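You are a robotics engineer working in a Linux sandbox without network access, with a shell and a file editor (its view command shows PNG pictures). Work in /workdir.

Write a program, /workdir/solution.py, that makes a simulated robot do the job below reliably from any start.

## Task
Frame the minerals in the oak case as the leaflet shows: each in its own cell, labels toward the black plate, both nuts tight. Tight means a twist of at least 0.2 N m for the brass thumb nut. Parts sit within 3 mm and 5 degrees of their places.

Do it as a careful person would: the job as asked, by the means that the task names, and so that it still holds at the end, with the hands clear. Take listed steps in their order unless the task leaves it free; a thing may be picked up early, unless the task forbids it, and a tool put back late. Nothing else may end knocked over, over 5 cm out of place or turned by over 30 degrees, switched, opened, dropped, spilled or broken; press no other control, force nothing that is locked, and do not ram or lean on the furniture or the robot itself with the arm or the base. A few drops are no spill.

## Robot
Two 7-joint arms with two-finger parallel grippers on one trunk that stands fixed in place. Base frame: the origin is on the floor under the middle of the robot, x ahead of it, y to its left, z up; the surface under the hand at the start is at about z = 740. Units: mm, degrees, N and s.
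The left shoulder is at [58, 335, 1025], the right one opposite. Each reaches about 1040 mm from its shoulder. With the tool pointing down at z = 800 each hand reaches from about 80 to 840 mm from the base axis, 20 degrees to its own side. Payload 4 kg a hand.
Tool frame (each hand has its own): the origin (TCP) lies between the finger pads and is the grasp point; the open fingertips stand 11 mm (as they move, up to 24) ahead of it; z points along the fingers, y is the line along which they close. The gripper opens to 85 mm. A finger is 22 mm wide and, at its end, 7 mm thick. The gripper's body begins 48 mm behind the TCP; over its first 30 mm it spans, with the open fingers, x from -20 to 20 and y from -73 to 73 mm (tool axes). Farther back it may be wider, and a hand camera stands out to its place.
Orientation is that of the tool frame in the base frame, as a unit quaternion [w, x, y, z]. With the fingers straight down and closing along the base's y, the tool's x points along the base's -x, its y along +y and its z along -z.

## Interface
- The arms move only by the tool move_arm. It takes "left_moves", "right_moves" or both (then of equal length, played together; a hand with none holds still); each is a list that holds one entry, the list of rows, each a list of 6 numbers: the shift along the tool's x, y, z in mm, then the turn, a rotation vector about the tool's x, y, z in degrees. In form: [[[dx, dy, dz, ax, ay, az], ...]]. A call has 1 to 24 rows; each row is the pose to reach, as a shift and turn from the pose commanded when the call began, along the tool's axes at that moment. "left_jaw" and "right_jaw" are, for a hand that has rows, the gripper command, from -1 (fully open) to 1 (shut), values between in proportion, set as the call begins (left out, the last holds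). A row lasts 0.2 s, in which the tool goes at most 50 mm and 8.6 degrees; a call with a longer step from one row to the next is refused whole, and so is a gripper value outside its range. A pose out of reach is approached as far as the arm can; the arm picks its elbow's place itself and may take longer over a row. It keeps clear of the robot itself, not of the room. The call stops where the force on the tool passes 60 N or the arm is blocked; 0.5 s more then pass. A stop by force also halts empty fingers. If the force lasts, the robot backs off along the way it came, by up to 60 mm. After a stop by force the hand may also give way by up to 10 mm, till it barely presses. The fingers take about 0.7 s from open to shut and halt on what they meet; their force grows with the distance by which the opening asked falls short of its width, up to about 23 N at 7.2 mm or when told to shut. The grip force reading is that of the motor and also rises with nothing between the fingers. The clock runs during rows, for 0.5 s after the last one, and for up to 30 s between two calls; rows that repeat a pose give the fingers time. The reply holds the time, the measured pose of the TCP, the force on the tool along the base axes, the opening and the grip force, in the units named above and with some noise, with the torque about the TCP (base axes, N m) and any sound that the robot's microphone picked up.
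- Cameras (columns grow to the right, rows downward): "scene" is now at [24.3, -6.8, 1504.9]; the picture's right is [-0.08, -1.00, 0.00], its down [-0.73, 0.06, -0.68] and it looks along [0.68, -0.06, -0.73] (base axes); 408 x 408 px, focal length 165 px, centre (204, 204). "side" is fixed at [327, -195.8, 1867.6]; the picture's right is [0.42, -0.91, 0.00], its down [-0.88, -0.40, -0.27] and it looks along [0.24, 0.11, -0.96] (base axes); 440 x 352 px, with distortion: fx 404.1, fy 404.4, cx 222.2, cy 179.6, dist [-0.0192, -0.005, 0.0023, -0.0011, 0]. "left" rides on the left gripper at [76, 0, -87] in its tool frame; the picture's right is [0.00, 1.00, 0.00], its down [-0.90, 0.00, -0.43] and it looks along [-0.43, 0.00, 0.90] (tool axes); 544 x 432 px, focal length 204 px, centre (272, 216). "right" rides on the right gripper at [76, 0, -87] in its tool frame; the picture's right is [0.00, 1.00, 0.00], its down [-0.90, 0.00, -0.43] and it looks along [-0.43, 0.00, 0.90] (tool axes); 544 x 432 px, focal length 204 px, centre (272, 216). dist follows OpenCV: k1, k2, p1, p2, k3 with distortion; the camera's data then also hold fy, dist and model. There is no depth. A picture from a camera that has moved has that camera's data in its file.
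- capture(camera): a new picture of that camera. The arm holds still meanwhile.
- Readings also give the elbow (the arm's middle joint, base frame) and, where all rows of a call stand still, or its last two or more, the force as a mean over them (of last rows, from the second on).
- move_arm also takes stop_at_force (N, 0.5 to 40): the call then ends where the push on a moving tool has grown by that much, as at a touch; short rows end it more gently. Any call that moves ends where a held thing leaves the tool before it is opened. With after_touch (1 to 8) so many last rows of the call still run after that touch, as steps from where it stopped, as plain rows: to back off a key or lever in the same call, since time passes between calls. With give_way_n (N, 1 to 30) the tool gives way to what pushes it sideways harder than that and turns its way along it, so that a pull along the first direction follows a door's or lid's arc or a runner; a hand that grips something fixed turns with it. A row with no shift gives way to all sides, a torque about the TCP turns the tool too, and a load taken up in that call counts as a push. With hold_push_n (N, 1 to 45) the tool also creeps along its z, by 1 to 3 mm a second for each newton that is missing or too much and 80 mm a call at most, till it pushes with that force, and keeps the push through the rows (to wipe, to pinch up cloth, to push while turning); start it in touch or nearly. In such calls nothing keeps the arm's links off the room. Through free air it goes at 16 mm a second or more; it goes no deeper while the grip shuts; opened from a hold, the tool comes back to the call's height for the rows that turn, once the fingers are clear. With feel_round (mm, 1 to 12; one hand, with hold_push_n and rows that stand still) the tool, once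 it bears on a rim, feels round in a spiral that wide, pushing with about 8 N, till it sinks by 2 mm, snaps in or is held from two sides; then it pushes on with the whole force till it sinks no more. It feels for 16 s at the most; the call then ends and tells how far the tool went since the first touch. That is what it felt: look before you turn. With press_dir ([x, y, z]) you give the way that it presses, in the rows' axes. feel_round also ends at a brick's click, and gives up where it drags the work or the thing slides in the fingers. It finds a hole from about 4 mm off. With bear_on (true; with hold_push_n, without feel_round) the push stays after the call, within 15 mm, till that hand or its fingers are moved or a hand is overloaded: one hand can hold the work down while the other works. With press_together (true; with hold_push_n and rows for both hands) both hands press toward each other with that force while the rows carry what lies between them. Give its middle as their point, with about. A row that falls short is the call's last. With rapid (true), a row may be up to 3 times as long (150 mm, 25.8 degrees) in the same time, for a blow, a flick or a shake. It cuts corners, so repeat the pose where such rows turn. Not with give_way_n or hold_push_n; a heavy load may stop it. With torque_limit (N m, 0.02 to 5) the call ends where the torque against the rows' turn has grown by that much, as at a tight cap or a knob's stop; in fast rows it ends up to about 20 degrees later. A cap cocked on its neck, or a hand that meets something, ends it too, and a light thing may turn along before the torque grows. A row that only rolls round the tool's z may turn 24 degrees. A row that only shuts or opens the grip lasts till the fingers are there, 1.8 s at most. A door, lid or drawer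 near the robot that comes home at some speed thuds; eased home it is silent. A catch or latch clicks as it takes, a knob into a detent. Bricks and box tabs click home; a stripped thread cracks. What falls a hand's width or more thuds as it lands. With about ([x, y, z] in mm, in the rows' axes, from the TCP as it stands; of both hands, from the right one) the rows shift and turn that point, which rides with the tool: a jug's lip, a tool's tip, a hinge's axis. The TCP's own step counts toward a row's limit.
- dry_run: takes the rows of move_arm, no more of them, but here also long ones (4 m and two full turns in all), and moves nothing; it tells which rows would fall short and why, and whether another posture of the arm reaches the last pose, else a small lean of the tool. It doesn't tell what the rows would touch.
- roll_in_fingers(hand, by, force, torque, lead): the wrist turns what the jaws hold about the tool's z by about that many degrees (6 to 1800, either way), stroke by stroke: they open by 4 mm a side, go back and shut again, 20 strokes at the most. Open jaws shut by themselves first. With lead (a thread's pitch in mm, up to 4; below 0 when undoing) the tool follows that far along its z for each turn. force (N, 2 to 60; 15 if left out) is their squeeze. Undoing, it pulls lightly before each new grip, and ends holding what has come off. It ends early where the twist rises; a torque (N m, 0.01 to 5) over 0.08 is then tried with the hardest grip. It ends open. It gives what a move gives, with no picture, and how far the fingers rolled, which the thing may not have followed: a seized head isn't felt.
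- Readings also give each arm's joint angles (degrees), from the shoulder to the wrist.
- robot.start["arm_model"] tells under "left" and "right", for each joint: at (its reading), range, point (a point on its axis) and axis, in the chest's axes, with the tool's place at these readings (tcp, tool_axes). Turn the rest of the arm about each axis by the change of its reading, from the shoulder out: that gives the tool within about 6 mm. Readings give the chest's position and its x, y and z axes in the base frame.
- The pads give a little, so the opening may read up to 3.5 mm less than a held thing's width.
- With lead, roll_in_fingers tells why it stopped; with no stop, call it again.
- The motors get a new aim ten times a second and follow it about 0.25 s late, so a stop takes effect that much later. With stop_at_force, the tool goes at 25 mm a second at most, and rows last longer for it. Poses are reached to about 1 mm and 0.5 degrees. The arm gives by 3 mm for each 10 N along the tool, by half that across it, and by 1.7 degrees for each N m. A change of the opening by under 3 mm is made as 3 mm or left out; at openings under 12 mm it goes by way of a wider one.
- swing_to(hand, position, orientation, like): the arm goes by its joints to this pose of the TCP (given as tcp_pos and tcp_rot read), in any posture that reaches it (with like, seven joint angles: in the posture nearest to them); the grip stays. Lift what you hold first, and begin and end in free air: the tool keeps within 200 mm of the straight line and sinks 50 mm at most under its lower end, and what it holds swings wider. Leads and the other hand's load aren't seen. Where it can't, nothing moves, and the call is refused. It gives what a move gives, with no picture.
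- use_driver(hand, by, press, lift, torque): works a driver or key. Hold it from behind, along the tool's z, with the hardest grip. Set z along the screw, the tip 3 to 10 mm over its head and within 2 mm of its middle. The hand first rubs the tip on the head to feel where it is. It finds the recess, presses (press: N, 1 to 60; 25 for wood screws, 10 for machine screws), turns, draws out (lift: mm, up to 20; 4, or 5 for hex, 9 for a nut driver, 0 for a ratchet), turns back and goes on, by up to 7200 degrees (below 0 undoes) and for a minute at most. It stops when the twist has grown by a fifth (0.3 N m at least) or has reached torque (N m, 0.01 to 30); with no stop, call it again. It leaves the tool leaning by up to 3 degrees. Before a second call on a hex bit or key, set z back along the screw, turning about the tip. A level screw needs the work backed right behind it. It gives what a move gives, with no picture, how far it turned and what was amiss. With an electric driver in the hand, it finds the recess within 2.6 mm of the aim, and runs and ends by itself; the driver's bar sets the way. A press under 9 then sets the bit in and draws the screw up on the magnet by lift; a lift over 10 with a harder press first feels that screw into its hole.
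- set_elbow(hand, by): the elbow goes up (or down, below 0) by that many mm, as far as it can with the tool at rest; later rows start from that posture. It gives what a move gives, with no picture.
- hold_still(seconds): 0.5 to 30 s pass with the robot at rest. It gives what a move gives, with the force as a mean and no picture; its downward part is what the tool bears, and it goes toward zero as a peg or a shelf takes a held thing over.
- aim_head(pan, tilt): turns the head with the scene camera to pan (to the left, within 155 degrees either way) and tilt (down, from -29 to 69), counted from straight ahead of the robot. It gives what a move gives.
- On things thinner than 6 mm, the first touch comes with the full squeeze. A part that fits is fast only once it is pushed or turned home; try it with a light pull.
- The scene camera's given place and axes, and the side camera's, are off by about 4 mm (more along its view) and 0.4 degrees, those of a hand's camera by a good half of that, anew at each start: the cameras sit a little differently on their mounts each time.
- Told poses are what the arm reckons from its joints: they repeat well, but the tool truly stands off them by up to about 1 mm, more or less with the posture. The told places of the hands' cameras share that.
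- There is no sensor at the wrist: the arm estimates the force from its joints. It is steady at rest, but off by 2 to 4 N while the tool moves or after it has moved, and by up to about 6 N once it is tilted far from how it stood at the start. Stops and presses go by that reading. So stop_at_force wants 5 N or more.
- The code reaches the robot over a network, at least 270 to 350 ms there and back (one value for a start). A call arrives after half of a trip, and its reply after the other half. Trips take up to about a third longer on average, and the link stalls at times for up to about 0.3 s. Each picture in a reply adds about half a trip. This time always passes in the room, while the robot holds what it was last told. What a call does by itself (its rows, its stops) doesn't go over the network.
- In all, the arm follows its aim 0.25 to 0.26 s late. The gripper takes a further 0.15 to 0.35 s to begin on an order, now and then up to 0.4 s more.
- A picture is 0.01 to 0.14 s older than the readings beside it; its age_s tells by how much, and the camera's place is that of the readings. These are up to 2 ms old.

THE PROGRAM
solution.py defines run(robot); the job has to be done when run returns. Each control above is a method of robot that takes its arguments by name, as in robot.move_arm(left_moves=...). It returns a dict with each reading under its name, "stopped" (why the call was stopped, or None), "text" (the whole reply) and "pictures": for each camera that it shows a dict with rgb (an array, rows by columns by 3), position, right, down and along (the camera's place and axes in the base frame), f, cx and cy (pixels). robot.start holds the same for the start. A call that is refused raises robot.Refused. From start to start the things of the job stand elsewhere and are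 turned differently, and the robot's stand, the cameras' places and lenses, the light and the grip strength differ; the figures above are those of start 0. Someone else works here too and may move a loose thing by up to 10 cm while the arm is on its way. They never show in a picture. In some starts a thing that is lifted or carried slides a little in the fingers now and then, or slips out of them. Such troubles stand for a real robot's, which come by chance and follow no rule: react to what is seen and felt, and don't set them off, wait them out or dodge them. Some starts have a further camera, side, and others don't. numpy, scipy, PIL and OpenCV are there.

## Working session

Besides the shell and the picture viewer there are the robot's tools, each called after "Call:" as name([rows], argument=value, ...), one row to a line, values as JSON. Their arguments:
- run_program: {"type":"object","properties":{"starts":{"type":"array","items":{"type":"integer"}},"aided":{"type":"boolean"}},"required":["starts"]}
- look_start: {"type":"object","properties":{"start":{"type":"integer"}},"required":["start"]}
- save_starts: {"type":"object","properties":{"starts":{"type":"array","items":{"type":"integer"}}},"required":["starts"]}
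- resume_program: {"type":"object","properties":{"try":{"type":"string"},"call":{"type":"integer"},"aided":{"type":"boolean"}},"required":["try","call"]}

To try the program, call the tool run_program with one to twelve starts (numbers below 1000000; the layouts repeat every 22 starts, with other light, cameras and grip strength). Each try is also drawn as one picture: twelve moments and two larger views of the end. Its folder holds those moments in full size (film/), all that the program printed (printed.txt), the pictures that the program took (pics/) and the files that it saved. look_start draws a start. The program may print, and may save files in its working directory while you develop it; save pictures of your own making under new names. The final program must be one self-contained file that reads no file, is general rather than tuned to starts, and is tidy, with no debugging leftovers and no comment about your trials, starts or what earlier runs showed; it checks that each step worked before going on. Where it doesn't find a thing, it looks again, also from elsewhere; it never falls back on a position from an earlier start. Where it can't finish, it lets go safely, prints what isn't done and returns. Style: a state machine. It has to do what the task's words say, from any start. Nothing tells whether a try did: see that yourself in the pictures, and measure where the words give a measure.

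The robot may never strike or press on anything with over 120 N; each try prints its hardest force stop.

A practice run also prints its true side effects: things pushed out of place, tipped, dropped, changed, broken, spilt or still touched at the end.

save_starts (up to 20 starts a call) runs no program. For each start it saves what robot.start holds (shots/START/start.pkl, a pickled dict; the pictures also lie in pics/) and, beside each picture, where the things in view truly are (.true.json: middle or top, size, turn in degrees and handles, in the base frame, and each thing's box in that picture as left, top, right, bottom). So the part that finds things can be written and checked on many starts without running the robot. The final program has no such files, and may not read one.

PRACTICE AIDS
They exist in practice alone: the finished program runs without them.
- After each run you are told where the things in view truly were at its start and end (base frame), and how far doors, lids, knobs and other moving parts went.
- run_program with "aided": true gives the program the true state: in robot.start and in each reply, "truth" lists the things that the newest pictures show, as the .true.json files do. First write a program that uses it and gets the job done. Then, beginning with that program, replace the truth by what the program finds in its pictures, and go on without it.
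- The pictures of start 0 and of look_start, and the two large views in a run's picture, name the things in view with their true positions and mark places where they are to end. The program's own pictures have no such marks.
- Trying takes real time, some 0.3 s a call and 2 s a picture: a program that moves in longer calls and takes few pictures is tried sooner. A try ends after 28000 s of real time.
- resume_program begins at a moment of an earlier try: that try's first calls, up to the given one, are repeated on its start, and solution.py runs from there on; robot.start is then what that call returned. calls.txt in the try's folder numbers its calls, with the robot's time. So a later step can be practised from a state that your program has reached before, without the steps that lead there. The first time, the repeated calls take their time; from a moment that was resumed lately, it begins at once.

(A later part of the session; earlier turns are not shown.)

```bash
cd /workdir && cat src/e_tumbled.py src/f_plan.py
```

```text
# ----------------------------------------------------------------------------
# Finding a part that may lie any way up
# ----------------------------------------------------------------------------

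SCATTER = 170.0              # how far from where it fell a part is looked for
Find = namedtuple("Find", "merit share pose shape")


def inside(points, obstacles, margin):
    """Which points lie in one of the obstacles, or within the margin of it."""
    found = np.zeros(points.shape[:-1], bool)
    for T, boxes in obstacles:
        local, (lows, highs) = apply(inv(T), points), np.swapaxes(boxes, 0, 1) + [[[-margin]], [[margin]]]
        near = ((local > lows.min(0)) & (local < highs.max(0))).all(-1)
        found[near] |= ((local[near, None] > lows) & (local[near, None] < highs)).all(-1).any(-1)
    return found


def rank(views, shape, poses):
    """How well the shape suits the views at each of many poses."""
    rows = np.float32(shape.rows[::len(shape.rows) // 130 + 1])
    tint, signs = tuple(rows[0, 9:12]), np.sign(rows[:, 9:12] @ rows[0, 9:12])
    points, along = rows[:, :3].T, np.cross(rows[:, 3:6], rows[:, 6:9]).T
    scores = np.zeros(len(poses))
    for view, first in itertools.product(views, range(0, len(poses), 1000)):
        local = np.float32(inv(view.camera) @ poses[first:first + 1000])
        turn, shift = local[:, :3, :3], local[:, :3, 3:]
        shown = facing(rows, -(turn * shift).sum(1))
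        sided, either = view.support(turn @ points + shift, turn @ along, tint)
        scores[first:first + 1000] += ((np.where(signs, signs * shown * sided, either) - 0.15) * shown ** 2).sum(1)
    return scores / len(rows) / len(views)


def sight_lines(view, tint):
    """The directions to both ends of each straight edge in the picture."""
    level = cv2.normalize(cv2.GaussianBlur(view.rgb @ np.float32(tint), (0, 0), 0.7), None, 0, 255, cv2.NORM_MINMAX)
    lines = cv2.createLineSegmentDetector(scale=1.0, quant=1.2).detect(np.uint8(level))[0].reshape(-1, 2, 2)
    flat = (lines[norm(lines[:, 0] - lines[:, 1], axis=1) > 12] - view.centre) / view.f
    return np.dstack([flat, np.ones(flat.shape[:2])]) @ view.camera[:3, :3].T


def straight_edges(views, tint, spot, obstacles):
    """The ends of straight edges near the spot that belong to no known thing.

    Each end is tried at all heights, and stays where the views agree best.
    """
    edges, weights = [], []
    heights = spot[2] + np.arange(-11.0, 112, 2)
    for view in views:
        eye = view.camera[:3, 3]
        for rays in sight_lines(view, tint):
            first, last = eye + (heights[:, None] - eye[2]) * (rays / rays[:, 2:])[:, None]
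            ends = np.stack(np.broadcast_arrays(first[:, None], last), 2).reshape(-1, 2, 3)
            near = norm((ends.mean(1) - spot)[:, :2], axis=1) < SCATTER
            if not near.any():
                continue
            points = np.float32(np.linspace(ends[:, 0], ends[:, 1], 8, axis=2)[..., 1:-1])
            seen = [T[:3, :3] @ points + T[:3, 3:] for T in np.float32(inv([other.camera for other in views]))]
            scores = np.mean([other.support(local, local[..., -1:] - local[..., :1], tint) for other, local in zip(views, seen)], (0, 1, 3))
            best = scores.argmax()
            if near[best] and inside(points[best].T, obstacles, 3).mean() < 0.7:
                edges.append(ends[best])
                weights.append((scores[best] - 0.3) * min(norm(ends[best, 0] - ends[best, 1]), 40))
    edges = np.reshape(edges, (-1, 2, 3))
    return edges[distinct(edges.mean(1), np.array(weights), 2, 80)]


def distinct(features, scores, apart, count):
    """The indices of up to count best scores above zero whose features lie apart."""
    chosen, scores = [], scores.copy()
    while len(chosen) < count and scores.max(initial=0) > 0:
        chosen.append(scores.argmax())
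        scores[norm(features - features[chosen[-1]], axis=1) < apart] = 0
    return chosen


def poses_along(edges, shape, random, count=100000):
    """Poses that lay one of the shape's long edges along one of the given ones."""
    seen, own = (np.asarray(lines)[random.integers(len(lines), size=count)] for lines in (edges, shape.lines))
    share = np.clip(random.uniform(-1, 2, (count, 1)), 0, 1)
    frames = np.tile(np.eye(4), (2, count, 1, 1))
    for T, ends in zip(frames, (seen, own)):
        along = unit(ends[:, 1] - ends[:, 0])
        across = unit(np.cross(along, random.normal(size=(count, 3))))
        T[:, :3] = np.dstack([along, across, np.cross(along, across), ends[:, 0] + share * (ends[:, 1] - ends[:, 0])])
    return frames[0] @ inv(frames[1])


def nut_poses(spot):
    """A nut on either end or on its side, all round the spot: on the table, the board, the glass, the front or a stud."""
    heights = (-BOARD_THICKNESS, 0, RIM + GLASS_TOP, RIM + FRONT_HEIGHT, STUD_TOP - 5)
    steps = np.arange(-SCATTER, SCATTER, 3.0)
    shifts = np.array([(x, y, z, 0) for x in steps for y in steps for z in heights]) + (*spot, 0)
    ways = [pose(), pose(z=NUT_HEIGHT, rx=180), *(pose(z=NUT_RADIUS, rz=yaw) @ pose(ry=90) for yaw in range(0, 360, 40))]
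    return np.concatenate([way + shifts[:, :, None] * (0, 0, 0, 1) for way in ways])


def climb(views, shape, poses, random):
    """Jogs each of the poses toward a better rank."""
    size = np.ptp(shape.rows[:, :3], axis=0).max()
    for step in (2.0, 1.5, 1.0, 0.7, 0.4):
        jogs = np.array([pose(), *(pose(*jog) for jog in random.normal(0, [step] * 3 + [130 * step / size] * 3, (30, 6)))])
        tried = poses[:, None] @ jogs
        scores = rank(views, shape, tried.reshape(-1, 4, 4)).reshape(len(poses), -1)
        poses = tried[np.arange(len(poses)), scores.argmax(1)]
    return poses, scores.max(1)


@functools.cache
def twins(shape):
    """The turns that leave the box round a shape's edges as it is."""
    low, high = shape.rows[:, :3].min(0), shape.rows[:, :3].max(0)
    return [about((low + high) / 2, turn.as_rotvec(degrees=True)) for turn in Rotation.create_group("O")
            if np.allclose(np.abs(turn.apply(high - low)), high - low, atol=1)]


def stood_up(divider):
    """A divider's pose turned upright about its top, which alone doesn't show how it leans."""
    along = divider[:3, 1]
    across = unit(np.cross(along, Z))
    return frame([across, along, np.cross(across, along)], apply(divider, DIVIDER_HEIGHT * Z)) @ pose(z=-DIVIDER_HEIGHT)


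def locate(views, shapes, spot, bench, obstacles):
    """The poses near the spot at which the views show one of the shapes."""
    def possible(poses):
        points = (poses[:, :3, :3] @ shape.lattice((0.2, 0.5, 0.8)).T + poses[:, :3, 3:]).transpose(0, 2, 1)
        lit = shape.rows[0, 12] or poses[:, 2, :3] @ shape.rows[0, 3:6] > 0.3
        heights = points[..., 2] - spot[2] + BOARD_THICKNESS * ~on_board(apply(inv(bench), points))
        return (inside(points, obstacles, 0.5).mean(1) < 0.25) & (heights.min(1) > -2.5) & np.bool_(lit)

    random, found = np.random.default_rng(0), []
    views = [view.without([(bench, [BOARD, MAT]), *obstacles]) for view in views]
    renderings = views, [view.by_hue() for view in views]
    edges = straight_edges(views, tuple(shapes[0].rows[0, 9:12]), spot, obstacles) if shapes[0].lines else None
    if edges is not None and not len(edges):
        return found
    for shape in shapes:
        middle = np.r_[shape.rows[:, :3].mean(0), 1]
        poses = poses_along(edges, shape, random) if shape.lines else nut_poses(spot)
        poses = poses[np.argsort(-rank(views, shape, poses))[:10000]]
        chosen = distinct(poses @ middle, rank(views, shape, poses) * possible(poses), 2.5, 450)
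        poses, scores = climb(views, shape, poses[chosen], random)
        poses = poses[distinct(poses @ middle, scores * possible(poses), 5, 12)]
        for T, twin, rendering in itertools.product(poses, twins(shape), renderings):
            T, share = fit(rendering, shape, T @ twin, (2, 2, 2, 5, 5, 5), (2.5, 1.5), obstacles, middle[:3])
            if possible(T[None]):
                shown = sum(view.shows(shape, T, obstacles).sum() for view in views)
                found.append(Find((share - 0.4) * shown, share, T, shape))
    return found


# ----------------------------------------------------------------------------
# Grips
# ----------------------------------------------------------------------------

# hand: the tool's pose in the part's frame. tilt: how far the part is tipped as the fingers shut on it.
# width: between the pads. opening: on the way to the part.
Grip = namedtuple("Grip", "cost hand tilt width opening")
# turns: those that leave the part the same. guides: the heights above its place at which it meets something narrow.
# marks: the points that meet it, and aim: how near their places they must be. sinks: how far past a guide
# it has to get. play: how far it may shift and turn in the fingers. grips: those that put it into the case.
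# tumbled: its shapes when it has fallen, and rescues: what makes the grips for that.
Kind = namedtuple("Kind", "shape turns guides marks aim sinks play grips tumbled rescues")

FROM_SIDE = pose(ry=90) @ pose(rz=90)        # the hand comes from +x and shuts along z


def grip(at, pitch, width, opening, cost=0.0, tilt=0.0, pivot=0.0):
    """The fingers come down the z axis of the frame at, as far as its origin, and shut along its y.

    They lean away from the camera by pitch, and sideways by tilt about a point at the height pivot.
    """
    hand = at @ pose(z=11 * np.sin(np.radians(abs(pitch))), ry=-pitch) @ DOWN @ pose(z=-fingertip(width))
    return Grip(cost + abs(pitch) / 10, hand, about(apply(at, pivot * Z), tilt * at[:3, 0]), width, opening)


def divider_grips(spots, pitches):
    """Deep grips near the middle come first."""
    return [grip(pose(0, y, depth, rz=90), pitch, 4, 18, abs(y) / 20 + depth + abs(tilt) / 2, tilt, 8 - depth)
            for (y, depth), pitch, tilt in itertools.product(spots, pitches, (0, 4, -4, 7, -7))]


def divider_rescues(half):
    """By its faces while it stands, and by its long edges while it lies."""
    spots = [y for y in (0, 20, -20, 35, -35, 50, -50, 78, -78, 100, -100) if abs(y) < half]
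    for y, pitch, tilt, depth, opening in itertools.product(spots, range(-45, 46, 15), range(-16, 17, 8), (5, 11), (32, 16)):
        cost = abs(y) / 15 + abs(tilt) / 3 + depth / 3 - opening / 8
        yield grip(pose(0, y, depth, rz=90), pitch, 4, opening, cost, tilt, 5)
    for y, turn, pitch, tilt, past, opening in itertools.product(spots, (0, 180), range(-36, 37, 12), range(-40, 41, 8), (4, 0), (34, 28)):
        depth = 2 + past + 9 * np.sin(np.radians(abs(tilt)))
        cost = 12 + abs(abs(y) - 30) / 15 + abs(tilt) / 6 - past / 2 - opening / 3
        yield grip(pose(-depth, y, DIVIDER_HEIGHT / 2) @ FROM_SIDE @ pose(rz=turn), pitch, DIVIDER_HEIGHT, opening, cost, tilt, depth)


def divider_pushes(y, z):
    """The shut fingers on the floor at a point beside a divider that lies flat."""
    for turn, pitch, tilt, aside in itertools.product(range(0, 360, 90), range(-30, 31, 10), range(-24, 25, 12), (0, 4, -4)):
        yield grip(pose(-2, y, z + aside) @ FROM_SIDE @ pose(rz=turn), pitch, 0, 0, abs(tilt) / 4 + abs(aside) / 2, tilt)


def specimen_rescues():
    """By its stone, by two edges of its tile, or by the tile's faces."""
    for turn in range(0, 360, 90):
        width = 23 if turn % 180 == 0 else 27
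        for pitch, room in itertools.product(range(-60, 61, 15), (16, 9)):
            at = pose(STONE_X, 0, TILE_HEIGHT + 2.5, rz=turn) @ pose(pitch / 12)
            yield grip(at, pitch, width, width + room, width / 3 - room / 2)
        for angle, opening in itertools.product(range(-180, 180, 15), (70, 63)):
            yield grip(pose(z=TILE_HEIGHT / 2, rz=turn) @ pose(ry=angle) @ pose(z=-4), 0, 2 * TILE_HALF, opening, 22 - opening / 4)
        for flip, pitch, tilt in itertools.product((0, 180), (0, 20, -20), range(-30, 31, 15)):
            at = pose(rz=turn) @ pose(TILE_HALF - (10 if turn else 7), 0, TILE_HEIGHT / 2) @ FROM_SIDE @ pose(rz=flip)
            yield grip(at, pitch, TILE_HEIGHT, 24, abs(tilt) / 6 + abs(pitch) / 10, tilt, 5)


def front_rescues():
    for y, turn, pitch in itertools.product((0, 30, -30), (90, 270), range(-30, 41, 10)):
        yield grip(pose(67, y, 5, rz=turn), pitch, 14, 30, abs(y) / 10)


def nut_rescues():
    for turn, angle, opening, (aside, past) in itertools.product(range(0, 45, 15), range(-180, 180, 15), (42, 33), ((0, 5), (4, 3), (-4, 3))):
        at = pose(z=9.5, rz=turn) @ pose(ry=angle) @ pose(aside, 0, -past)
        yield grip(at, 0, 2 * NUT_RADIUS, opening, 15 - past - opening / 4)


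LONG = Kind(LONG_DIVIDER, (0, 180), (RIM - FLOOR,),
            [(0, -LONG_HALF, 0), (0, LONG_HALF, 0)], 0.5, 2.3, (0.7, 0.5, 0.5, 5, 0.3, 0.5),
            divider_grips(((0, 3.5), (-12, 3.5), (12, 3.5), (0, 8)), range(15, 46, 5)),
            (LONG_DIVIDER, LYING_LONG), functools.partial(divider_rescues, LONG_HALF))
SHORT = Kind(SHORT_DIVIDER, (0, 180), (RIM - FLOOR,),
             [(0, -SHORT_HALF, 0), (0, SHORT_HALF, 0)], 0.4, 2.3, (0.7, 0.1, 0, 5, 0.3, 0.5),
             divider_grips(((-17, 3.5), (-18, 8), (-26, 9.6)), range(25, 51, 5)),
             (SHORT_DIVIDER, LYING_SHORT), functools.partial(divider_rescues, SHORT_HALF))
SPECIMEN = Kind(TILE, (0,), (RIM - FLOOR, DIVIDER_HEIGHT),
                [(-TILE_HALF, -TILE_HALF, 0), (TILE_HALF, TILE_HALF, 0)], 0.6, 5.0, (1.5, 1.5, 0.4, 1, 1, 5),
                [grip(pose(STONE_X, 0, TILE_HEIGHT + 2.5, rz=turn), pitch, 23, 38, turn / 90)
                 for turn in (0, 180) for pitch in range(-30, 41, 5)],
                (TUMBLED_TILE,), specimen_rescues)
GLAZED = Kind(FRONT, (0, 180), (STUD_TOP - RIM,),
              [(0, -STUD_Y, 0), (0, STUD_Y, 0)], 0.55, 2.3, (1, 1, 1, 3, 2, 0.5),
              [grip(pose(x, 0, 5, rz=90), pitch, 14, 30) for x in (-67, 67) for pitch in range(20, 41, 5)],
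              (FRONT,), front_rescues)
THUMB_NUT = Kind(NUT, range(0, 360, 45), (STUD_TOP - RIM - FRONT_HEIGHT,),
                 [(0, 0, 0)], 0.3, 2.5, (1, 1, 0, 0, 0, 0),
                 [grip(pose(z=4.5), pitch, 2 * NUT_RADIUS, 44) for pitch in range(0, 41, 10)],
                 (TUMBLED_NUT,), nut_rescues)


# ----------------------------------------------------------------------------
# Choosing a hand, a grip and a place
# ----------------------------------------------------------------------------

CARRY_HEIGHT = STUD_TOP + 12          # of a carried part's underside above the board
LEAST_SLACK = 7.0
STAND_OFF = 55.0                      # how far back along its fingers a hand begins to reach for a fallen part
PUSH_GAP = 10.0                       # between the fingers and a part that they are about to push
MEETING = (480.0, 0.0, 160.0)         # where one hand passes a part to the other; the height is above the board


class Plan(namedtuple("Plan", "cost arm grip start place")):
    """How a part gets from its start to a place."""

    @property
    def pick(self):
        return self.start @ self.grip.tilt @ self.grip.hand

    @property
    def put(self):
        return self.place @ self.grip.hand


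def easiest_first(plans):
    return sorted(plans, key=lambda plan: plan.cost)


def hand_boxes(opening):
    """The gripper, its camera and the wrist, in the tool frame."""
    return np.array([*gripper_boxes(opening), ((38, -25, -120), (95, 25, -78)), ((-45, -45, -320), (45, 45, -140))])


@functools.cache
def hand_points(opening):
    """Points all over the hand, closer together on its small parts."""
    points = []
    for low, high in hand_boxes(opening):
        step = 6 if low[2] > -130 else 13
        grid = np.stack(np.meshgrid(*(np.linspace(a, b, int((b - a) / step) + 2) for a, b in zip(low, high))), -1)
        points.append(grid[((grid == low) | (grid == high)).any(-1)])
    return np.concatenate(points)


def is_clear(tool, opening, floor, obstacles, margin=1.5):
    """Whether the hand stays above the floor and out of the obstacles."""
    points = apply(tool, hand_points(opening))
    return points[:, 2].min() > floor + margin and not inside(points, obstacles, margin).any()


def drawn_clear(arm, tool, obstacles):
    """The pose, drawn toward the robot's middle till the arm reaches it and the open hand is well clear."""
    for _ in range(20):
        if arm.chain.posture(tool) is not None and is_clear(tool, FULLY_OPEN, 0, obstacles, 10):
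            break
        tool = pose(*20 * unit(MEETING[:2] - tool[:2, 3])) @ tool
    return tool


def can_back_off(arm, tool, opening, floor, obstacles):
    """Whether the arm reaches the pose, and the way from it back along the fingers is free."""
    return (all(is_clear(backed(tool, share * STAND_OFF), opening, floor, obstacles) for share in (0, 0.4, 1))
            and all(arm.chain.posture(T) is not None for T in (tool, backed(tool, STAND_OFF))))


def best_plan(arms, kind, grips, start, place, board, obstacles):
    """The easiest way to take a level part from the start to the place, or None."""
    starts, places = ([T @ pose(rz=turn) for turn in kind.turns] for T in (start, place))
    options = []
    for arm, choice in itertools.product(arms, grips):
        slack = arm.chain.slack
        for start in starts:
            pick = start @ choice.tilt @ choice.hand
            room = min(slack(pick), slack(raised(pick, 40)))
            if room < LEAST_SLACK or slack(pick) < slack(start @ choice.hand) - 1e-6:
                continue
            for place in places:
                put, high = place @ choice.hand, at_height(place, board + CARRY_HEIGHT) @ choice.hand
                least = min(room, slack(put), slack(high))
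                turning = abs(wrap(yaw_of(put) - yaw_of(pick))) / 400 + abs(yaw_of(put)) / 2000
                if least > LEAST_SLACK:
                    cost = choice.cost + max(0.0, 40 - least) / 12 - least / 1000 + turning
                    options.append(Plan(cost, arm, choice, start, place))
    for plan in easiest_first(options):
        if (is_clear(plan.pick, plan.grip.opening, board, obstacles) and is_clear(plan.put, plan.grip.width + 5, board, obstacles)
                and all(plan.arm.chain.posture(tool) is not None for tool in (plan.pick, plan.put))):
            return plan
    return None


def free_places(shape, yaws, bench, obstacles, room):
    """Level poses on the board that leave so much room all round the shape."""
    low, high = shape.corners().min(0), shape.corners().max(0)
    ground = list(itertools.product(*(np.linspace(a, b, int((b - a) / 20) + 2) for a, b in zip(low[:2], high[:2])), [4]))
    spots = np.array(list(itertools.product(range(-105, 181, 15), range(-495, 496, 15), [0])))
    solids = [(T, [(np.min(boxes, (0, 1)), np.max(boxes, (0, 1)))]) for T, boxes in obstacles]
    for yaw in yaws:
        points = spots[:, None] + apply(pose(rz=yaw), ground)
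        for spot in spots[on_board(points, room).all(1) & ~inside(apply(bench, points), solids, room).any(1)]:
            yield bench @ pose(*spot, rz=yaw)


def set_down_pose(shape, choice):
    """How a part is held as it is let go over a floor at zero: tipped no more than keeps the hand off that floor."""
    axis, points = unit(np.cross(Z, choice.hand[:3, :3] @ (Z - X / 100))), hand_points(choice.opening)
    for tip in range(0, 181, 5):
        T = about(np.zeros(3), tip * axis)
        tool = T @ choice.hand
        part, hand = apply(T, shape.corners())[:, 2].min(), (points @ tool[2, :3]).min() + tool[2, 3] - 2
        if lean_of(tool @ DOWN) < 71 and hand > part - 5:
            break
    return raised(T, -min(part, hand))


def holds_edgewise(choice):
    """Whether this grip holds a divider with a finger under it, so that it can't be stood on the board."""
    return choice.width == DIVIDER_HEIGHT


def ways_to_reach(arms, grips, starts, bench, obstacles):
    """The plans, the easiest first and with no place yet, that bring a hand to a part that lies any way up."""
    options = []
    for choice, start, arm in itertools.product(grips, starts, arms):
        plan = Plan(choice.cost, arm, choice, start, None)
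        lean = lean_of(plan.pick @ DOWN)
        room = lean < 62 and min(arm.chain.slack(plan.pick), arm.chain.slack(backed(plan.pick, STAND_OFF)))
        if room > LEAST_SLACK:
            options.append(plan._replace(cost=choice.cost + lean / 10 + max(0.0, 40 - room) / 12 - room / 1000))
    board = (bench, [BOARD - [20 * Z, 3 * Z]])
    return (plan for plan in easiest_first(options)
            if can_back_off(plan.arm, plan.pick, plan.grip.opening, bench[2, 3] - BOARD_THICKNESS - 3, [board, *obstacles]))


def rescue_picks(arms, kind, start, bench, obstacles):
    """The ways to take hold of a fallen part; those that can set it down upright come first."""
    grips = []
    for choice in kind.rescues():
        tip = 0 if kind.shape in FEET else lean_of(set_down_pose(kind.shape, choice))
        grips.append(choice._replace(cost=choice.cost + tip / 5 + 5 * (tip > 45)))
    return ways_to_reach(arms, grips, [start @ pose(rz=turn) for turn in kind.turns], bench, obstacles)


def push_plan(arms, kind, start, bench, obstacles):
    """The way to push a divider along the floor to where it can be gripped, or else to where it has more room; or None."""
    middle, corners = DIVIDER_HEIGHT / 2 * Z, kind.shape.corners()
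    flat = pose(*apply(start, middle)[:2], apply(start, corners)[:, 2].min() + 2, rz=yaw_of(start @ pose(rz=90)) - 90)
    flat = flat @ pose(ry=-90) @ pose(*-middle)
    outline, options = apply(start, kind.tumbled[-1].rows[::3, :3]), []
    roomy = [choice._replace(opening=choice.opening + 6) for choice in kind.rescues()
             if holds_edgewise(choice) and choice.opening > 30 and np.allclose(choice.tilt, np.eye(4))]
    for way in (Y, -Y, Z, -Z):
        _, y, z = middle - way * (np.ptp(corners, axis=0) / 2 + PUSH_GAP + 8)
        plans = [plan for arm in arms for plan in itertools.islice(ways_to_reach([arm], divider_pushes(y, z), [flat], bench, obstacles), 80)]
        for distance in range(12, 360, 12):
            shift = pose(*distance * flat[:3, :3] @ way)
            points, lying = apply(shift, outline), shift @ flat
            plans = [plan for plan in plans if plan.arm.chain.slack(shift @ plan.pick) > LEAST_SLACK
                     and is_clear(shift @ plan.pick, 0, 0, obstacles)]
            if not plans or inside(points, obstacles, -1.5).any() or not on_board(apply(inv(bench), points)).all():
                break
            gripping = next((2 * plan.cost for plan in ways_to_reach(arms, roomy, [raised(lying, 1)], bench, obstacles)), 70)
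            room = sum(1 - inside(points, obstacles, margin).mean() for margin in (5, 15, 30))
            reach = min(40, max(arm.chain.slack(pose(*lying[:3, 3]) @ DOWN) for arm in arms))
            options.append(plans[0]._replace(place=lying, cost=plans[0].cost + distance / 20 + gripping - 10 * room - reach / 5))
    return next(iter(easiest_first(options)), None)


def to_free_place(plan, kind, bench, obstacles):
    """The plan with a free place on the board that is near its start and suits the arm, or None."""
    held, pick, chain = set_down_pose(kind.shape, plan.grip), plan.pick, plan.arm.chain
    for room in (25, 10):
        options = []
        for place in free_places(kind.shape, range(0, 360, 30), bench, obstacles, room):
            put = place @ held @ plan.grip.hand
            slack = min(map(chain.slack, (put, raised(put, CARRY_HEIGHT), backed(put, STAND_OFF))))
            if slack > LEAST_SLACK:
                distance, angle = gap(pick, put)
                cost = (distance + gap(place, bench)[0]) / 120 + angle / 60 + max(0.0, 60 - min(slack, chain.slack(place @ DOWN))) / 15
                options.append(plan._replace(cost=cost, place=place @ held))
        reached = (option for option in easiest_first(options)[:1500]
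                   if can_back_off(plan.arm, option.put, plan.grip.opening + 10, bench[2, 3] - 10, obstacles))
        best = list(itertools.islice(reached, 100))
        if best:
            straight = (option for option in best if chain.can_go(raised(pick, CARRY_HEIGHT), raised(option.put, CARRY_HEIGHT)))
            return next(straight, best[0])
    return None


def to_meeting(plan, board):
    """The plan with a place in the air at which the part is upright and the hand comes from its own side, or None."""
    pointing = np.degrees(np.arctan2(plan.grip.hand[1, 2], plan.grip.hand[0, 2]))
    for bearing in (70, 90, 50):
        option = plan._replace(place=raised(pose(*MEETING, rz=-plan.arm.sign * bearing - pointing), board))
        if can_back_off(plan.arm, option.put, plan.grip.opening, board, []):
            return option
    return None
```

```bash
cd /workdir && sed -n 1,360p src/g_job.py
```

```text
# ----------------------------------------------------------------------------
# The job: each state is a method that returns the next state
# ----------------------------------------------------------------------------

BOARD_TOP = 749.0            # the work board's top, till the cameras have measured it
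LOOKOUTS = ((470, 110, 1020, 30), (470, 400, 1020, 30), (600, 260, 980, 25), (380, 0, 1000, 35))
LOOKOUT_SHIFTS = ((0, 0, 0), (-40, 50, -30), (40, -50, -40), (-60, -30, 20))
LEFTMOST = 345.0             # of a hand that looks round or rests: a wall may stand just beyond the shoulder
TRAVEL = 125.0               # how far above its grip a hand swings about
MOST_TRIES, MOST_AIMS, MOST_MISSES = 16, 3, 3
TRIALS = [(0, 0), *((1.3, turn) for turn in (90, 270, 0, 180, 45, 225, 135, 315)), *((2.8, turn) for turn in range(0, 360, 45))]
SEATING_TWIST, TIGHT_TWIST, FIRM_TWIST = 0.1, 0.22, 0.3

# A part is fitted into the case or set aside on the board. After a fall it is rescued to the board,
# passed to the other hand, or pushed to where there is room for the fingers. A nut found on its stud is tightened.
Errand = enum.Enum("Errand", "FIT ASIDE RESCUE PASS PUSH TIGHTEN")


class Stuck(Exception):
    """The job can't go on."""


class Slipped(Exception):
    """The part has left the fingers."""


class Part:
    def __init__(self, name, kind, goal):
        self.name, self.kind = name, kind
        self.goal = goal         # its place in the case's frame
        self.pose = None         # where it was last, while it is loose
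        self.seen, self.done, self.tries = False, False, 0


def parts_in_order():
    return [Part("long divider", LONG, pose(z=FLOOR)),
            *(Part("short divider", SHORT, pose(y=y, z=FLOOR, rz=90)) for y in SLOT_YS),
            *(Part(name, SPECIMEN, pose(*cell, FLOOR)) for name, cell in zip(STONES, CELLS)),
            Part("glazed front", GLAZED, pose(z=RIM)),
            *(Part("thumb nut", THUMB_NUT, pose(y=y, z=RIM + FRONT_HEIGHT)) for y in (STUD_Y, -STUD_Y))]


def identify(parts, poses, views):
    """Gives each part of one kind its pose, or None: by where it was last, and by its stone or else its turn."""
    if parts[0].kind is SPECIMEN:
        unlike = unlike_stones(views, poses, [STONES[part.name] for part in parts])
    else:
        unlike = 0.01 * np.subtract.outer(range(len(poses)), range(len(parts)))
    stayed = np.reshape([part.pose is not None and gap(part.pose, T)[0] < 25 for T in poses for part in parts], unlike.shape)
    cost = np.minimum(unlike, 0.6) ** 2 - 0.1 * stayed
    found = {j: poses[i] for i, j in zip(*linear_sum_assignment(cost)) if cost[i, j] < 0.35}
    return [found.get(j) for j in range(len(parts))]


class Job:
    def __init__(self, robot):
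        self.robot = robot
        self.arms = [Arm(robot, "right"), Arm(robot, "left")]
        self.parts = parts_in_order()
        self.board, self.case = BOARD_TOP, None
        self.surveys, self.misses = 0, 0
        self.views = []          # of the last survey
        self.bench = None        # the board's frame: where the case stood at first
        self.surroundings = []   # the leaflet, and what may be beside the board
        self.stands = []         # that the dividers came in
        self.part = self.plan = self.errand = self.arm = None
        self.seat = None         # where the part in hand goes, in the case's frame
        self.held = None         # its pose in the tool frame
        self.aims = 0
        self.lost_at = []        # the poses at which the part was lost or looked for in vain since it was last held
        self.bad_picks = []      # the tool's poses at which a grasp has failed
        self.doubts = []

    def run(self):
        state = self.survey
        while state:
            try:
                state = state()
            except Slipped:
                print(f"The {self.part.name} slipped out of the fingers.")
                self.part.pose, self.held = self.arm.tool @ self.held, None
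                state = self.recover
            except (Stuck, self.robot.Refused) as trouble:
                print("Stopped:", trouble)
                state = self.report if state == self.withdraw else self.withdraw

    # ---- Finding things ----

    def survey(self):
        """Looks over the bench with the empty hands and finds the case."""
        dx, dy, dz = LOOKOUT_SHIFTS[self.surveys % len(LOOKOUT_SHIFTS)]
        self.surveys += 1
        self.views = []
        for arm in self.arms:
            if self.held is None or arm is not self.plan.arm:
                self.use(arm)
                if arm.opening < FULLY_OPEN - 5:
                    arm.jaws(FULLY_OPEN)
                for x, y, z, pitch in LOOKOUTS:
                    arm.swing(pose(x + dx, min(arm.sign * y + dy, LEFTMOST), z + dz, ry=-pitch) @ DOWN)
                    self.views.append(arm.look())
        if not self.lost_at and not self.search_case(self.views):
            return self.look_again("the case")
        if self.held is not None:
            return self.carry
        return self.calibrate if self.bench is None else self.find_parts

    def calibrate(self):
        """Measures the faults of the arms and their cameras on the case's rim."""
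        views = list(self.views)
        for arm in self.arms[::-1]:
            self.use(arm)
            for yaw, lean in ((0, 0), (80, 0), (80, 25), (0, 30), (-80, 25), (-80, 0)):
                arm.swing(self.over_case(arm, yaw, lean))
                views.append(arm.look())
        case = calibrate(self.arms, views, CASE, self.case)
        if agreement(views, CASE, case) < 0.85:
            for arm in self.arms:
                arm.faults = 0 * LIKELY_FAULTS
            return self.look_again("the case's rim")
        self.case = self.bench = case @ pose(rz=180 * plate_faces_away(views, case))
        self.board = case[2, 3]
        self.surroundings = [(self.bench, LEAFLET), *((self.bench, [box]) for box in BESIDE_BOARD)]
        return self.find_parts

    def find_parts(self):
        """Finds the parts that still lie loose."""
        taken = [(self.case, CASE.boxes), *self.surroundings]
        for kind, period in ((GLAZED, 180), (LONG, 180), (SHORT, 180), (SPECIMEN, 360), (THUMB_NUT, 1)):
            parts = [part for part in self.parts if part.kind is kind and not part.done]
            if not parts:
                continue
            poses = search(self.views, kind.shape, self.bench, period, len(parts), taken)
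            taken += [(T, kind.shape.boxes) for T in poses]
            poses = [T for T in poses if not self.was_lost_at(T)]
            poses.sort(key=lambda T: (inv(self.case) @ T)[int(kind is SHORT), 3])
            for part, T in zip(parts, identify(parts, poses, self.views)):
                if T is not None and part.pose is None:
                    self.stands += [(T, [box]) for box in FEET.get(kind.shape, ())]
                part.seen = T is not None
                part.pose = T if part.seen else part.pose
        return self.choose

    def look_again(self, what):
        self.misses += 1
        if self.misses > MOST_MISSES:
            raise Stuck(f"can't find {what}")
        return self.survey

    def recover(self):
        """Takes the hand away from where the part should have been, to look for it anew."""
        self.lost_at.append(self.part.pose)
        self.rise()
        return self.survey

    def seek(self):
        """Looks closely, from several sides, where the part was last, and finds how it lies."""
        part = self.part
        for last in self.lost_at[:1] + self.lost_at[1:][-1:] or [part.pose]:
            spot = last[:2, 3] + LOOKOUT_SHIFTS[self.misses][:2]
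            views = self.look_round(spot)
            if part.kind is not THUMB_NUT and gap(last, self.case)[0] < 250 and self.sits_right(views):
                return self.tick_off
            found = self.find_fallen(views, spot)
            if found and norm(found[0].pose[:2, 3] - spot) > 50:
                spot = found[0].pose[:2, 3]
                found = self.find_fallen(self.look_round(spot), spot) + found
            for find in found:
                if find.share > 0.62 - 0.04 * self.misses:
                    part.pose, part.seen = find.pose, True
                    return self.choose
        return self.look_again("the " + part.name)

    # ---- Taking a part ----

    def choose(self):
        """Picks the next part, where it goes, and the hand and grip for that."""
        part = self.part = next((part for part in self.parts if not part.done), None)
        if part is None:
            return self.withdraw
        if not part.seen:
            return self.look_again("the " + part.name) if part.pose is None else self.seek
        part.tries += 1
        if part.tries > MOST_TRIES:
            raise Stuck(f"the {part.name} won't go in")
        self.case = at_height(self.case, self.board)
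        errand, plan = next((option for option in self.errands() if option[1]), (None, None))
        if plan is None:
            self.lost_at.append(part.pose)
            return self.look_again(f"a way to take the {part.name}")
        self.take_on(errand, plan)
        self.use(plan.arm)
        return self.approach if errand in (Errand.FIT, Errand.ASIDE) else self.approach_fallen

    def approach(self):
        """Looks at the part from above, and again from just over it."""
        arm, part, kind = self.arm, self.part, self.part.kind
        turn = inv(part.pose) @ self.plan.start
        others = self.obstacles()
        arm.swing(arm.chain.within_reach(raised(self.plan.pick, TRAVEL)))
        arm.jaws(self.plan.grip.opening)
        yaw = 3 * (kind is not THUMB_NUT)
        far = arm.look()
        seen, share = best_fit([far], kind.shape, part.pose, (3, 3, 0, 0, 0, yaw), blockers=others)
        if share < 0.6:
            return self.recover
        self.plan = self.plan._replace(start=seen @ turn)
        arm.move(arm.chain.within_reach(raised(self.plan.pick, 40), LEAST_SLACK / 2), rest=2)
        near = arm.look()
        seen, share = fit([near], kind.shape, seen, (1, 1, 0, 0, 0, yaw / 4), (3, 1.5), others)
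        if share < (0.75 if kind is THUMB_NUT else 0.5):
            return self.recover
        if kind is SPECIMEN and not self.recognise([far, near], seen):
            self.rise()
            return self.choose
        part.pose, self.plan = seen, self.plan._replace(start=seen @ turn)
        return self.grasp

    def approach_fallen(self):
        self.stand_off(self.plan)
        return self.push if self.errand is Errand.PUSH else self.grasp

    def push(self):
        """Feels for the floor beside a divider, and pushes the divider along just above it."""
        arm, plan = self.arm, self.plan
        way = (plan.place - plan.start)[:2, 3]
        arm.move(raised(plan.pick, -5), step=8, stop_at_force=6)
        if arm.tool[2, 3] < plan.pick[2, 3] + 3:
            arm.move(raised(arm.tool, 1.2), rest=1)
            arm.move(pose(*way + PUSH_GAP * unit(way)) @ arm.tool, step=20, stop_at_force=8)
        self.rise()
        self.part.pose, self.lost_at = plan.place, []
        return self.seek

    def grasp(self):
        """Goes down on the part and shuts the fingers."""
        arm, plan = self.arm, self.plan
        if not self.take_hold(plan, min(8.2, 0.5 + plan.grip.width / 3)):
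            return self.recover
        missed = (inv(arm.tool) @ plan.pick)[:3, 3]
        self.held = pose(missed[0], 0, missed[2]) @ inv(plan.grip.hand)
        self.lost_at, self.aims, self.misses = [], 0, 0
        return self.tighten if self.errand is Errand.TIGHTEN else self.lift

    def lift(self):
        """Lifts the part clear, and away from the leaflet. A dark tile is measured first, while the bare board is behind it."""
        if self.part.kind is SPECIMEN and self.errand is Errand.FIT:
            self.see_part((4, 2, 1.5))
        x, y, _ = apply(inv(self.bench), self.plan.start[:3, 3])
        if x > 160 and abs(y) < 200 and self.errand is Errand.FIT:
            self.shift(raised(self.arm.tool, 15), step=5)
            self.shift(pose(*-30 * self.bench[:2, 0], 5) @ self.arm.tool, step=10)
        else:
            self.shift(raised(self.arm.tool, 25), step=5)
        return self.carry

    def carry(self):
        """Takes the part over everything to where the camera sees its place past it."""
        self.use(self.plan.arm)
        arm, reach = self.arm, self.arm.chain.within_reach
        if self.sag(arm.tool) > 0:
            self.shift(reach(raised(arm.tool, self.sag(arm.tool)), LEAST_SLACK / 2), step=15)
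        target = self.over_seat(self.part.kind.guides[0] + 45 if self.errand is Errand.FIT else 0)
        target = reach(raised(target, max(0, self.sag(target))), LEAST_SLACK)
        headroom = max(0, *map(self.sag, way_between(arm.tool, target)))
        if not arm.chain.can_go(arm.tool, target):
            headroom += 50 + (self.errand not in (Errand.FIT, Errand.ASIDE)) * np.abs(self.load()).max() / 2
        if headroom > 8:
            self.shift(reach(raised(arm.tool, headroom)))
            arm.go(reach(raised(target, headroom)))
            self.check_grip()
        self.shift(target, step=25, rest=2)
        return {Errand.FIT: self.align, Errand.PASS: self.hand_over}.get(self.errand, self.set_aside)

    def hand_over(self):
        """The other hand takes a divider, which is held upright by its edges, by its faces."""
        giver, taker = sorted(self.arms, key=lambda arm: arm is not self.arm)
        in_the_way = (giver.tool, hand_boxes(self.plan.grip.opening) + [[-8], [8]])
        plan = self.plan_rescue([taker], giver.tool @ self.held, [in_the_way])
        if plan:
            self.stand_off(plan)
        if plan and self.take_hold(plan, DIVIDER_HEIGHT):
            giver.jaws(giver.opening + 14)
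            taker.jaws(0)
            giver.move(backed(giver.tool, 2 * STAND_OFF), step=15)
            self.arm, self.held = taker, inv(plan.grip.hand)
            self.take_on(Errand.RESCUE, plan)
            self.check_grip()
        else:
            self.take_on(Errand.RESCUE, self.plan_back())
        return self.carry

    # ---- Putting a part in ----

    def align(self):
        """Measures the case and the part in the fingers, and sets the one just over the other."""
        kind = self.part.kind
        if not self.see_both():
            return self.look_again("the case")
        target = self.over_seat(kind.guides[0] + 5)
        self.shift(target, step=15, rest=2, stop_at_force=15)
        if gap(self.arm.tool, target)[0] > 5:
            return self.draw_out
        if kind is GLAZED:
            self.see_part()
        else:
            self.see_both(close=True)
        return self.set_in if kind is SPECIMEN else self.start_nut if kind is THUMB_NUT else self.insert

    def insert(self):
        """Works a divider into its slots, or the front over the studs, and lowers it onto its seat."""
        kind = self.part.kind
        self.arm.settle(self.over_seat(kind.guides[0] + 2), apply(self.held, kind.marks), kind.aim)
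        return self.release if self.work_in(kind.guides[0]) and self.lower() else self.draw_out

    def set_in(self):
        """Feels a specimen past the rim and the dividers, down to the floor of its cell."""
        if all(self.feel_past(guide, 5) for guide in SPECIMEN.guides):
            self.shift(self.over_seat(-1.5), step=3, stop_at_force=6)
            if self.heights().mean() < 6:
                return self.release
        return self.draw_out

    def start_nut(self):
        """Feels the nut onto the tip of its stud."""
        return self.tighten if self.feel_past(THUMB_NUT.guides[0], len(TRIALS)) else self.draw_out

    def tighten(self):
        """Runs the nut down till the twist rises, and tightens it. One that binds too soon is turned back."""
        arm, turned = self.arm, 0.0
        least = 0.7 * 360 * (self.heights().mean() - 2) / PITCH
        self.part.pose, self.held = arm.tool @ self.held, None
        for _ in range(12):
            rolled, seated = arm.roll(1800, SEATING_TWIST)
            more, tight = arm.roll(90, TIGHT_TWIST) if seated else (0.0, False)
            turned += rolled + more
            if arm.stopped or turned > least + 3600:
                break
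        if seated and turned >= least:
            if not tight:
                self.doubts.append("The fingers slid round a thumb nut, so it may not be tight.")
            arm.roll(150, FIRM_TWIST)
            self.rise()
            return self.tick_off
        for _ in range(seated * int(turned / 360 + 1)):
            arm.roll(-360, 2 * FIRM_TWIST)
        arm.jaws(self.plan.grip.opening)
        return self.recover

    def draw_out(self):
        """Lifts a part that didn't go in. One that may have shifted unseen is set down to be taken afresh."""
        kind = self.part.kind
        self.aims += 1
        if kind is SPECIMEN or kind is THUMB_NUT:
            self.shift(raised(self.arm.tool, self.sag(self.arm.tool) + 5), step=5)
        else:
            self.shift(self.over_seat(self.heights().max()), step=3)
            self.shift(self.over_seat(kind.guides[0] + 10), step=4)
        if kind is SPECIMEN or kind is THUMB_NUT or self.aims >= MOST_AIMS:
            self.take_on(Errand.ASIDE, self.plan_back())
```

```bash
cd /workdir && sed -n 361,700p src/g_job.py
```

```text
        return self.carry

    def set_aside(self):
        """Sets the part down on the board."""
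        for _ in range(2):
            self.shift(self.over_seat(-2), step=4, stop_at_force=6)
            if self.arm.tool[2, 3] < self.over_seat(3)[2, 3]:
                break
        return self.release

    def release(self):
        arm, part = self.arm, self.part
        self.held = None
        arm.jaws(arm.opening + 8)
        if self.errand is Errand.FIT:
            return self.verify
        arm.jaws(self.plan.grip.opening + 6)
        arm.move(backed(arm.tool, STAND_OFF), step=6)
        self.rise()
        part.pose = self.plan.place
        return self.survey if self.errand is Errand.RESCUE else self.choose

    def verify(self):
        """Checks from above that the part sits in its place."""
        arm = self.arm
        self.rise()
        for shift in (0, -30):
            arm.move(pose(shift) @ arm.tool, rest=2)
            if self.sits_right([arm.look()]):
                return self.tick_off
        self.part.pose = self.case @ self.part.goal
        return self.recover

    def tick_off(self):
        self.part.done = True
        self.lost_at, self.bad_picks, self.misses = [], [], 0
        return self.choose

    # ---- Ending ----

    def withdraw(self):
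        """Puts back what a hand still holds, and takes both hands away."""
        if self.held is not None:
            self.take_on(Errand.ASIDE, self.plan_back())
            with contextlib.suppress(Slipped):
                self.carry()
                self.set_aside()
            self.release()
        if self.arm:
            self.rise()
        self.use(None)
        return self.report

    def report(self):
        left = [part.name for part in self.parts if not part.done]
        faults = self.doubts + ["Not done: " + ", ".join(left)] * bool(left)
        print("\n".join(faults) or "The case is filled and closed, and both nuts are tight.")

    # ---- Planning ----

    def other_parts(self):
        return [(self.case @ part.goal if part.done else part.pose, part.kind.shape.boxes + part.kind.shape.panes)
                for part in self.parts if part is not self.part and part.pose is not None]

    def obstacles(self):
        """Everything but the part in hand."""
        return [(self.case, CASE.boxes), *self.surroundings, *self.stands, *self.other_parts()]

    def was_lost_at(self, T):
        return any(gap(T, other)[0] < 5 for other in self.lost_at)

    def errands(self):
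        """What may be done with the part, the best first, each with its plan or None."""
        part, start = self.part, self.part.pose
        if lean_of(start) < 6 and abs(start[2, 3] - self.board) < 2.5 and not self.was_lost_at(start):
            part.pose = pose(*start[:2, 3], self.board, rz=yaw_of(start))
            yield Errand.FIT, self.plan_to_case(part.pose)
            yield Errand.ASIDE, self.plan_aside()
        on_stud = at_height(self.case @ part.goal, start[2, 3])
        if part.kind is THUMB_NUT and lean_of(start) < 15 and gap(start, on_stud)[0] < 4:
            yield Errand.TIGHTEN, self.plan_to_case(on_stud)
        plan = self.plan_rescue(self.arms, start)
        yield Errand.PASS if plan and holds_edgewise(plan.grip) else Errand.RESCUE, plan
        if part.kind.shape in FEET:
            yield Errand.PUSH, push_plan(self.arms, part.kind, start, self.bench, self.obstacles())

    def take_on(self, errand, plan):
        self.errand, self.plan = errand, plan
        self.seat = inv(self.case) @ plan.place

    def plan_to_case(self, start):
        kind = self.part.kind
        grips = kind.grips[:1] if kind is THUMB_NUT else kind.grips
        return best_plan(self.arms, kind, grips, start, self.case @ self.part.goal, self.board, self.obstacles())

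    def plan_aside(self):
        """The best way to a free spot from which the part can be taken to the case."""
        kind, obstacles, options = self.part.kind, self.obstacles(), []
        for place in free_places(kind.shape, [0], self.bench, obstacles, 25 if kind is THUMB_NUT else 14):
            second = self.plan_to_case(place)
            first = second and best_plan(self.arms, kind, kind.grips, self.part.pose, place, self.board, obstacles)
            if first:
                detour = gap(first.start, place)[0] + gap(place, second.place)[0]
                options.append(first._replace(cost=first.cost + second.cost + detour / 200))
        return next(iter(easiest_first(options)), None)

    def plan_rescue(self, arms, start, in_the_way=()):
        """A way to take a part that lies any way up to the board, or else to the other hand."""
        kind, obstacles = self.part.kind, self.obstacles()
        picks = (plan for plan in rescue_picks(arms, kind, start, self.bench, [*obstacles, *in_the_way])
                 if all(max(gap(plan.pick, bad)) > 12 for bad in self.bad_picks))
        plans = (to_meeting(plan, self.board) if holds_edgewise(plan.grip) else to_free_place(plan, kind, self.bench, obstacles)
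                 for plan in itertools.islice(picks, 30))
        return next(filter(None, plans), None)

    def plan_back(self):
        """A way to set the held part down: on a free spot, or where it was taken."""
        plan = self.plan
        free = not holds_edgewise(plan.grip) and to_free_place(plan, self.part.kind, self.bench, self.obstacles())
        return free or plan._replace(place=plan.start @ plan.grip.tilt)

    def over_case(self, arm, yaw, lean):
        """A pose that looks down on the case, leaning toward the shoulder as much more as the arm needs."""
        axis = np.cross(self.case[:3, 3] - arm.chain.shoulder, Z)
        upright = pose(*self.case[:3, 3], rz=wrap(yaw_of(self.case), 180) + yaw) @ pose(-45, 0, RIM + 115) @ DOWN
        for more in range(0, 45, 3):
            tool = about(apply(self.case, RIM * Z), axis / norm(axis) * (lean + more)) @ upright
            if arm.chain.slack(tool) > 20 and arm.chain.posture(tool) is not None:
                break
        return tool

    def over_seat(self, height):
        """The tool's pose that holds the part so high over its seat."""
        return raised(self.case @ self.seat, height) @ inv(self.held)

    def load(self):
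        """The held part's corners in the tool frame."""
        return apply(self.held, self.part.kind.shape.corners())

    def sag(self, tool):
        """How much higher the tool has to be for the hand and the held part to pass over everything."""
        return self.board + CARRY_HEIGHT - apply(tool, np.r_[self.load(), hand_points(self.plan.grip.width)])[:, 2].min()

    def heights(self):
        """How high the held part's marks stand over their seats."""
        return apply(inv(self.case @ self.seat) @ self.arm.tool @ self.held, self.part.kind.marks)[:, 2]

    # ---- Moving ----

    def use(self, arm):
        """Takes the other hand out of this one's way."""
        for other in self.arms:
            rest = pose(350, min(other.sign * 400, LEFTMOST), 1030) @ DOWN
            if other is not arm and gap(other.tool, rest)[0] > 10:
                other.swing(rest)
        self.arm = arm

    def rise(self):
        """Goes straight up to where the hand may swing."""
        arm = self.arm
        lack = self.board + TRAVEL + 35 - arm.tool[2, 3]
        if lack > 60:
            arm.move(raised(arm.tool, 30), step=8)
            lack -= 30
        if lack > 0:
            arm.move(arm.chain.within_reach(raised(arm.tool, lack)), rest=2)

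    def stand_off(self, plan):
        """Brings the hand from above to where it points at the part."""
        arm, start = plan.arm, backed(plan.pick, STAND_OFF)
        arm.swing(arm.chain.within_reach(at_height(start, max(start[2, 3] + 40, self.board + TRAVEL + 50))))
        arm.jaws(plan.grip.opening)
        arm.move(start, step=15, rest=2)

    def take_hold(self, plan, excess):
        """Goes in and shuts the fingers. Unless they find the part's width, or up to that much more, it lets go and draws back."""
        arm, width, start = plan.arm, plan.grip.width, plan.arm.tool
        arm.move(plan.pick, step=8, rest=1, stop_at_force=10)
        if gap(arm.tool, plan.pick)[0] < 4.5:
            arm.jaws(0)
            if -0.5 - width / 3 < arm.opening - width < excess:
                return True
            arm.jaws(plan.grip.opening)
        self.bad_picks.append(plan.pick)
        arm.move(start, step=8)
        return False

    def shift(self, target, **options):
        """Moves the held part and checks that it is still there."""
        self.arm.move(target, **options)
        self.check_grip()

    def check_grip(self):
        if self.arm.opening < self.plan.grip.width / 2:
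            raise Slipped

    def feel_past(self, guide, trials):
        """Tries the part on a guide, farther and farther round the aim, till it sinks past it."""
        kind = self.part.kind
        for radius, turn in TRIALS[:trials]:
            offset = pose(*apply(pose(rz=turn), radius * X))
            aim = self.case @ offset @ inv(self.case) @ self.over_seat(guide + 4)
            self.arm.settle(aim, apply(self.held, kind.marks), kind.aim)
            self.shift(raised(self.arm.tool, -12), step=1.5, stop_at_force=5)
            if self.heights().mean() < guide - kind.sinks:
                self.seat = offset @ self.seat
                return True
            self.shift(raised(aim, 2), step=3)
        return False

    def lower(self):
        """Lowers the part gently, levelling it while its end still shows. Tells whether it got down to its seat."""
        if self.heights().mean() > 28:
            self.shift(self.over_seat(23), step=3, stop_at_force=6)
            self.see_part()
        for near_enough in (2.5, 4.5, 7.0):
            self.shift(self.over_seat(-1.5), step=3, stop_at_force=6)
            if self.heights().mean() < near_enough:
                return True
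            self.wiggle(0.8, 1)
        return False

    def work_in(self, guide):
        """Wiggles the part down past a guide. Where it catches it tips in the fingers, so both ends are watched."""
        for size in (0.8, 1.3):
            self.wiggle(size, self.heights().max() - guide + 3.5)
            self.see_part()
            before = self.heights()
            if before.max() < guide - self.part.kind.sinks:
                return True
            self.shift(raised(self.arm.tool, -3), step=3, stop_at_force=6, rest=1)
            self.see_part()
            both_sank = (before - self.heights()).min() > 1.5
            if self.heights().max() < guide - (1 if both_sank else 3.5):
                return True
            if np.ptp(self.heights()) > 12:
                break
        return False

    def wiggle(self, size, depth):
        shares = np.arange(1, 25) / 24
        steps = [pose(*size * np.array([1.5 * np.sin(3 * a), 1.2 * np.sin(2 * a)]), -depth * share, rz=size * 0.5 * np.sin(a))
                 for share, a in zip(shares, 2 * np.pi * shares)]
        self.arm.play([six(self.held @ step @ inv(self.held)) for step in steps])
        self.check_grip()

    # ---- Measuring ----

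    def landmark(self):
        """What shows where the case is, and its height in the case's frame."""
        closed = any(part.done and part.kind is GLAZED for part in self.parts)
        return (FRONT, RIM) if closed else (CASE, 0.0)

    def look_round(self, spot):
        """Views of a spot on the board from several sides, by the nearer hand."""
        self.use(min(self.arms, key=lambda arm: norm(spot - arm.chain.shoulder[:2])))
        arm, views = self.arm, []
        ahead = spot - arm.chain.shoulder[:2]
        arm.jaws(FULLY_OPEN)
        for turn, back, pitch in ((-85, 110, 25), (-25, 170, 25), (0, 10, 0), (25, 170, 25), (85, 110, 25)):
            bearing = np.degrees(np.arctan2(ahead[1], ahead[0])) + turn
            tool = arm.chain.within_reach(pose(*spot, self.board, rz=bearing) @ pose(-back, 0, 160, ry=-pitch) @ DOWN)
            arm.swing(drawn_clear(arm, tool, self.surroundings))
            views.append(arm.look())
        return views

    def find_fallen(self, views, spot):
        """Where the views show the part near the spot, the clearest find first."""
        part, found = self.part, []
        for merit, share, T, shape in locate(views, part.kind.tumbled, np.r_[spot, self.board], self.bench, self.obstacles()):
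            if share > 0.5 and inside(apply(T, shape.lattice((0.2, 0.5, 0.8))), self.other_parts(), 5).mean() < 0.6:
                if part.kind is SPECIMEN and shows_stone(views, T, STONES[part.name]):
                    merit *= 1.3
                found.append(Find(merit, share, stood_up(T) if shape in FEET else T, shape))
        return sorted(found, key=lambda find: -find.merit)

    def recognise(self, views, tile):
        """Puts right which specimen a tile is and where its label lies. Tells whether both were as thought."""
        loose = [part for part in self.parts if part.kind is SPECIMEN and not part.done]
        turn = label_turn(views, tile)
        tile = tile @ pose(rz=turn)
        owner = loose[unlike_stones(views, [tile], [STONES[part.name] for part in loose]).argmin()]
        self.part.pose, self.part.seen = owner.pose, owner.seen
        owner.pose, owner.seen = tile, True
        return owner is self.part and turn == 0

    def search_case(self, views):
        """Finds the case anywhere on the bench; each view is asked by itself, as the cameras may still be off."""
        shape, height = self.landmark()
        (_, T), = guesses(views, shape, self.board + height, 180, 1)
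        T, _ = fit(views, shape, T, (3, 3, 0, 0, 0, 3))
        if np.median([fit([view], shape, T, (4, 4, 4, 0, 0, 3), (8, 5, 3, 1.5))[1] for view in views]) < 0.72:
            return False
        before = 0.0 if self.case is None else yaw_of(self.case)
        self.case = pose(*T[:2, 3], self.board, rz=before + wrap(yaw_of(T) - before, 180))
        return True

    def refit_case(self, views, blockers, spread=(1.5, 1.5, 0.4, 0, 0, 0.4), reaches=(5, 3, 1.5)):
        shape, height = self.landmark()
        seen, share = fit(views, shape, at_height(self.case, self.board + height), spread, reaches, blockers)
        if share > 0.55:
            self.case = raised(seen, -height)
        return share > 0.55

    def see_part(self, reaches=(8, 5, 3, 1.5)):
        """Measures how the part lies in the fingers."""
        view, kind = self.arm.look(), self.part.kind
        pads = apply(inv(self.held), (fingertip(self.plan.grip.width) - 6) * Z)
        seen, share = fit([view], kind.shape, view.tool @ self.held, kind.play, reaches, self.obstacles(), pads)
        if share > 0.3:
            self.held = inv(view.tool) @ seen
        return view

    def see_both(self, close=False):
        """Measures the case, and the held part if it shows against it, in one picture. Tells whether the case is there."""
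        view = self.arm.look() if self.part.kind is SPECIMEN else self.see_part()
        blockers = [(view.tool @ self.held, self.part.kind.shape.boxes)]
        if close:
            return self.refit_case([view], blockers, (1, 1, 0.4, 0, 0, 0.3), (3, 1.5))
        return self.refit_case([view], blockers)

    def sits_right(self, views):
        """Whether the views show the part in its place."""
        kind = self.part.kind
        if kind is not GLAZED:
            self.refit_case(views, [])
        seat = self.case @ self.part.goal
        shape, turn = LABEL if kind is SPECIMEN else kind.shape, kind is not THUMB_NUT
        seen, share = fit(views, shape, seat, (1.5, 1.5, 1, turn, turn, 2 * turn), blockers=self.obstacles())
        return share > 0.55 and np.abs(apply(inv(seat) @ seen, kind.marks) - kind.marks).max() < 3.5


def run(robot):
    Job(robot).run()
```

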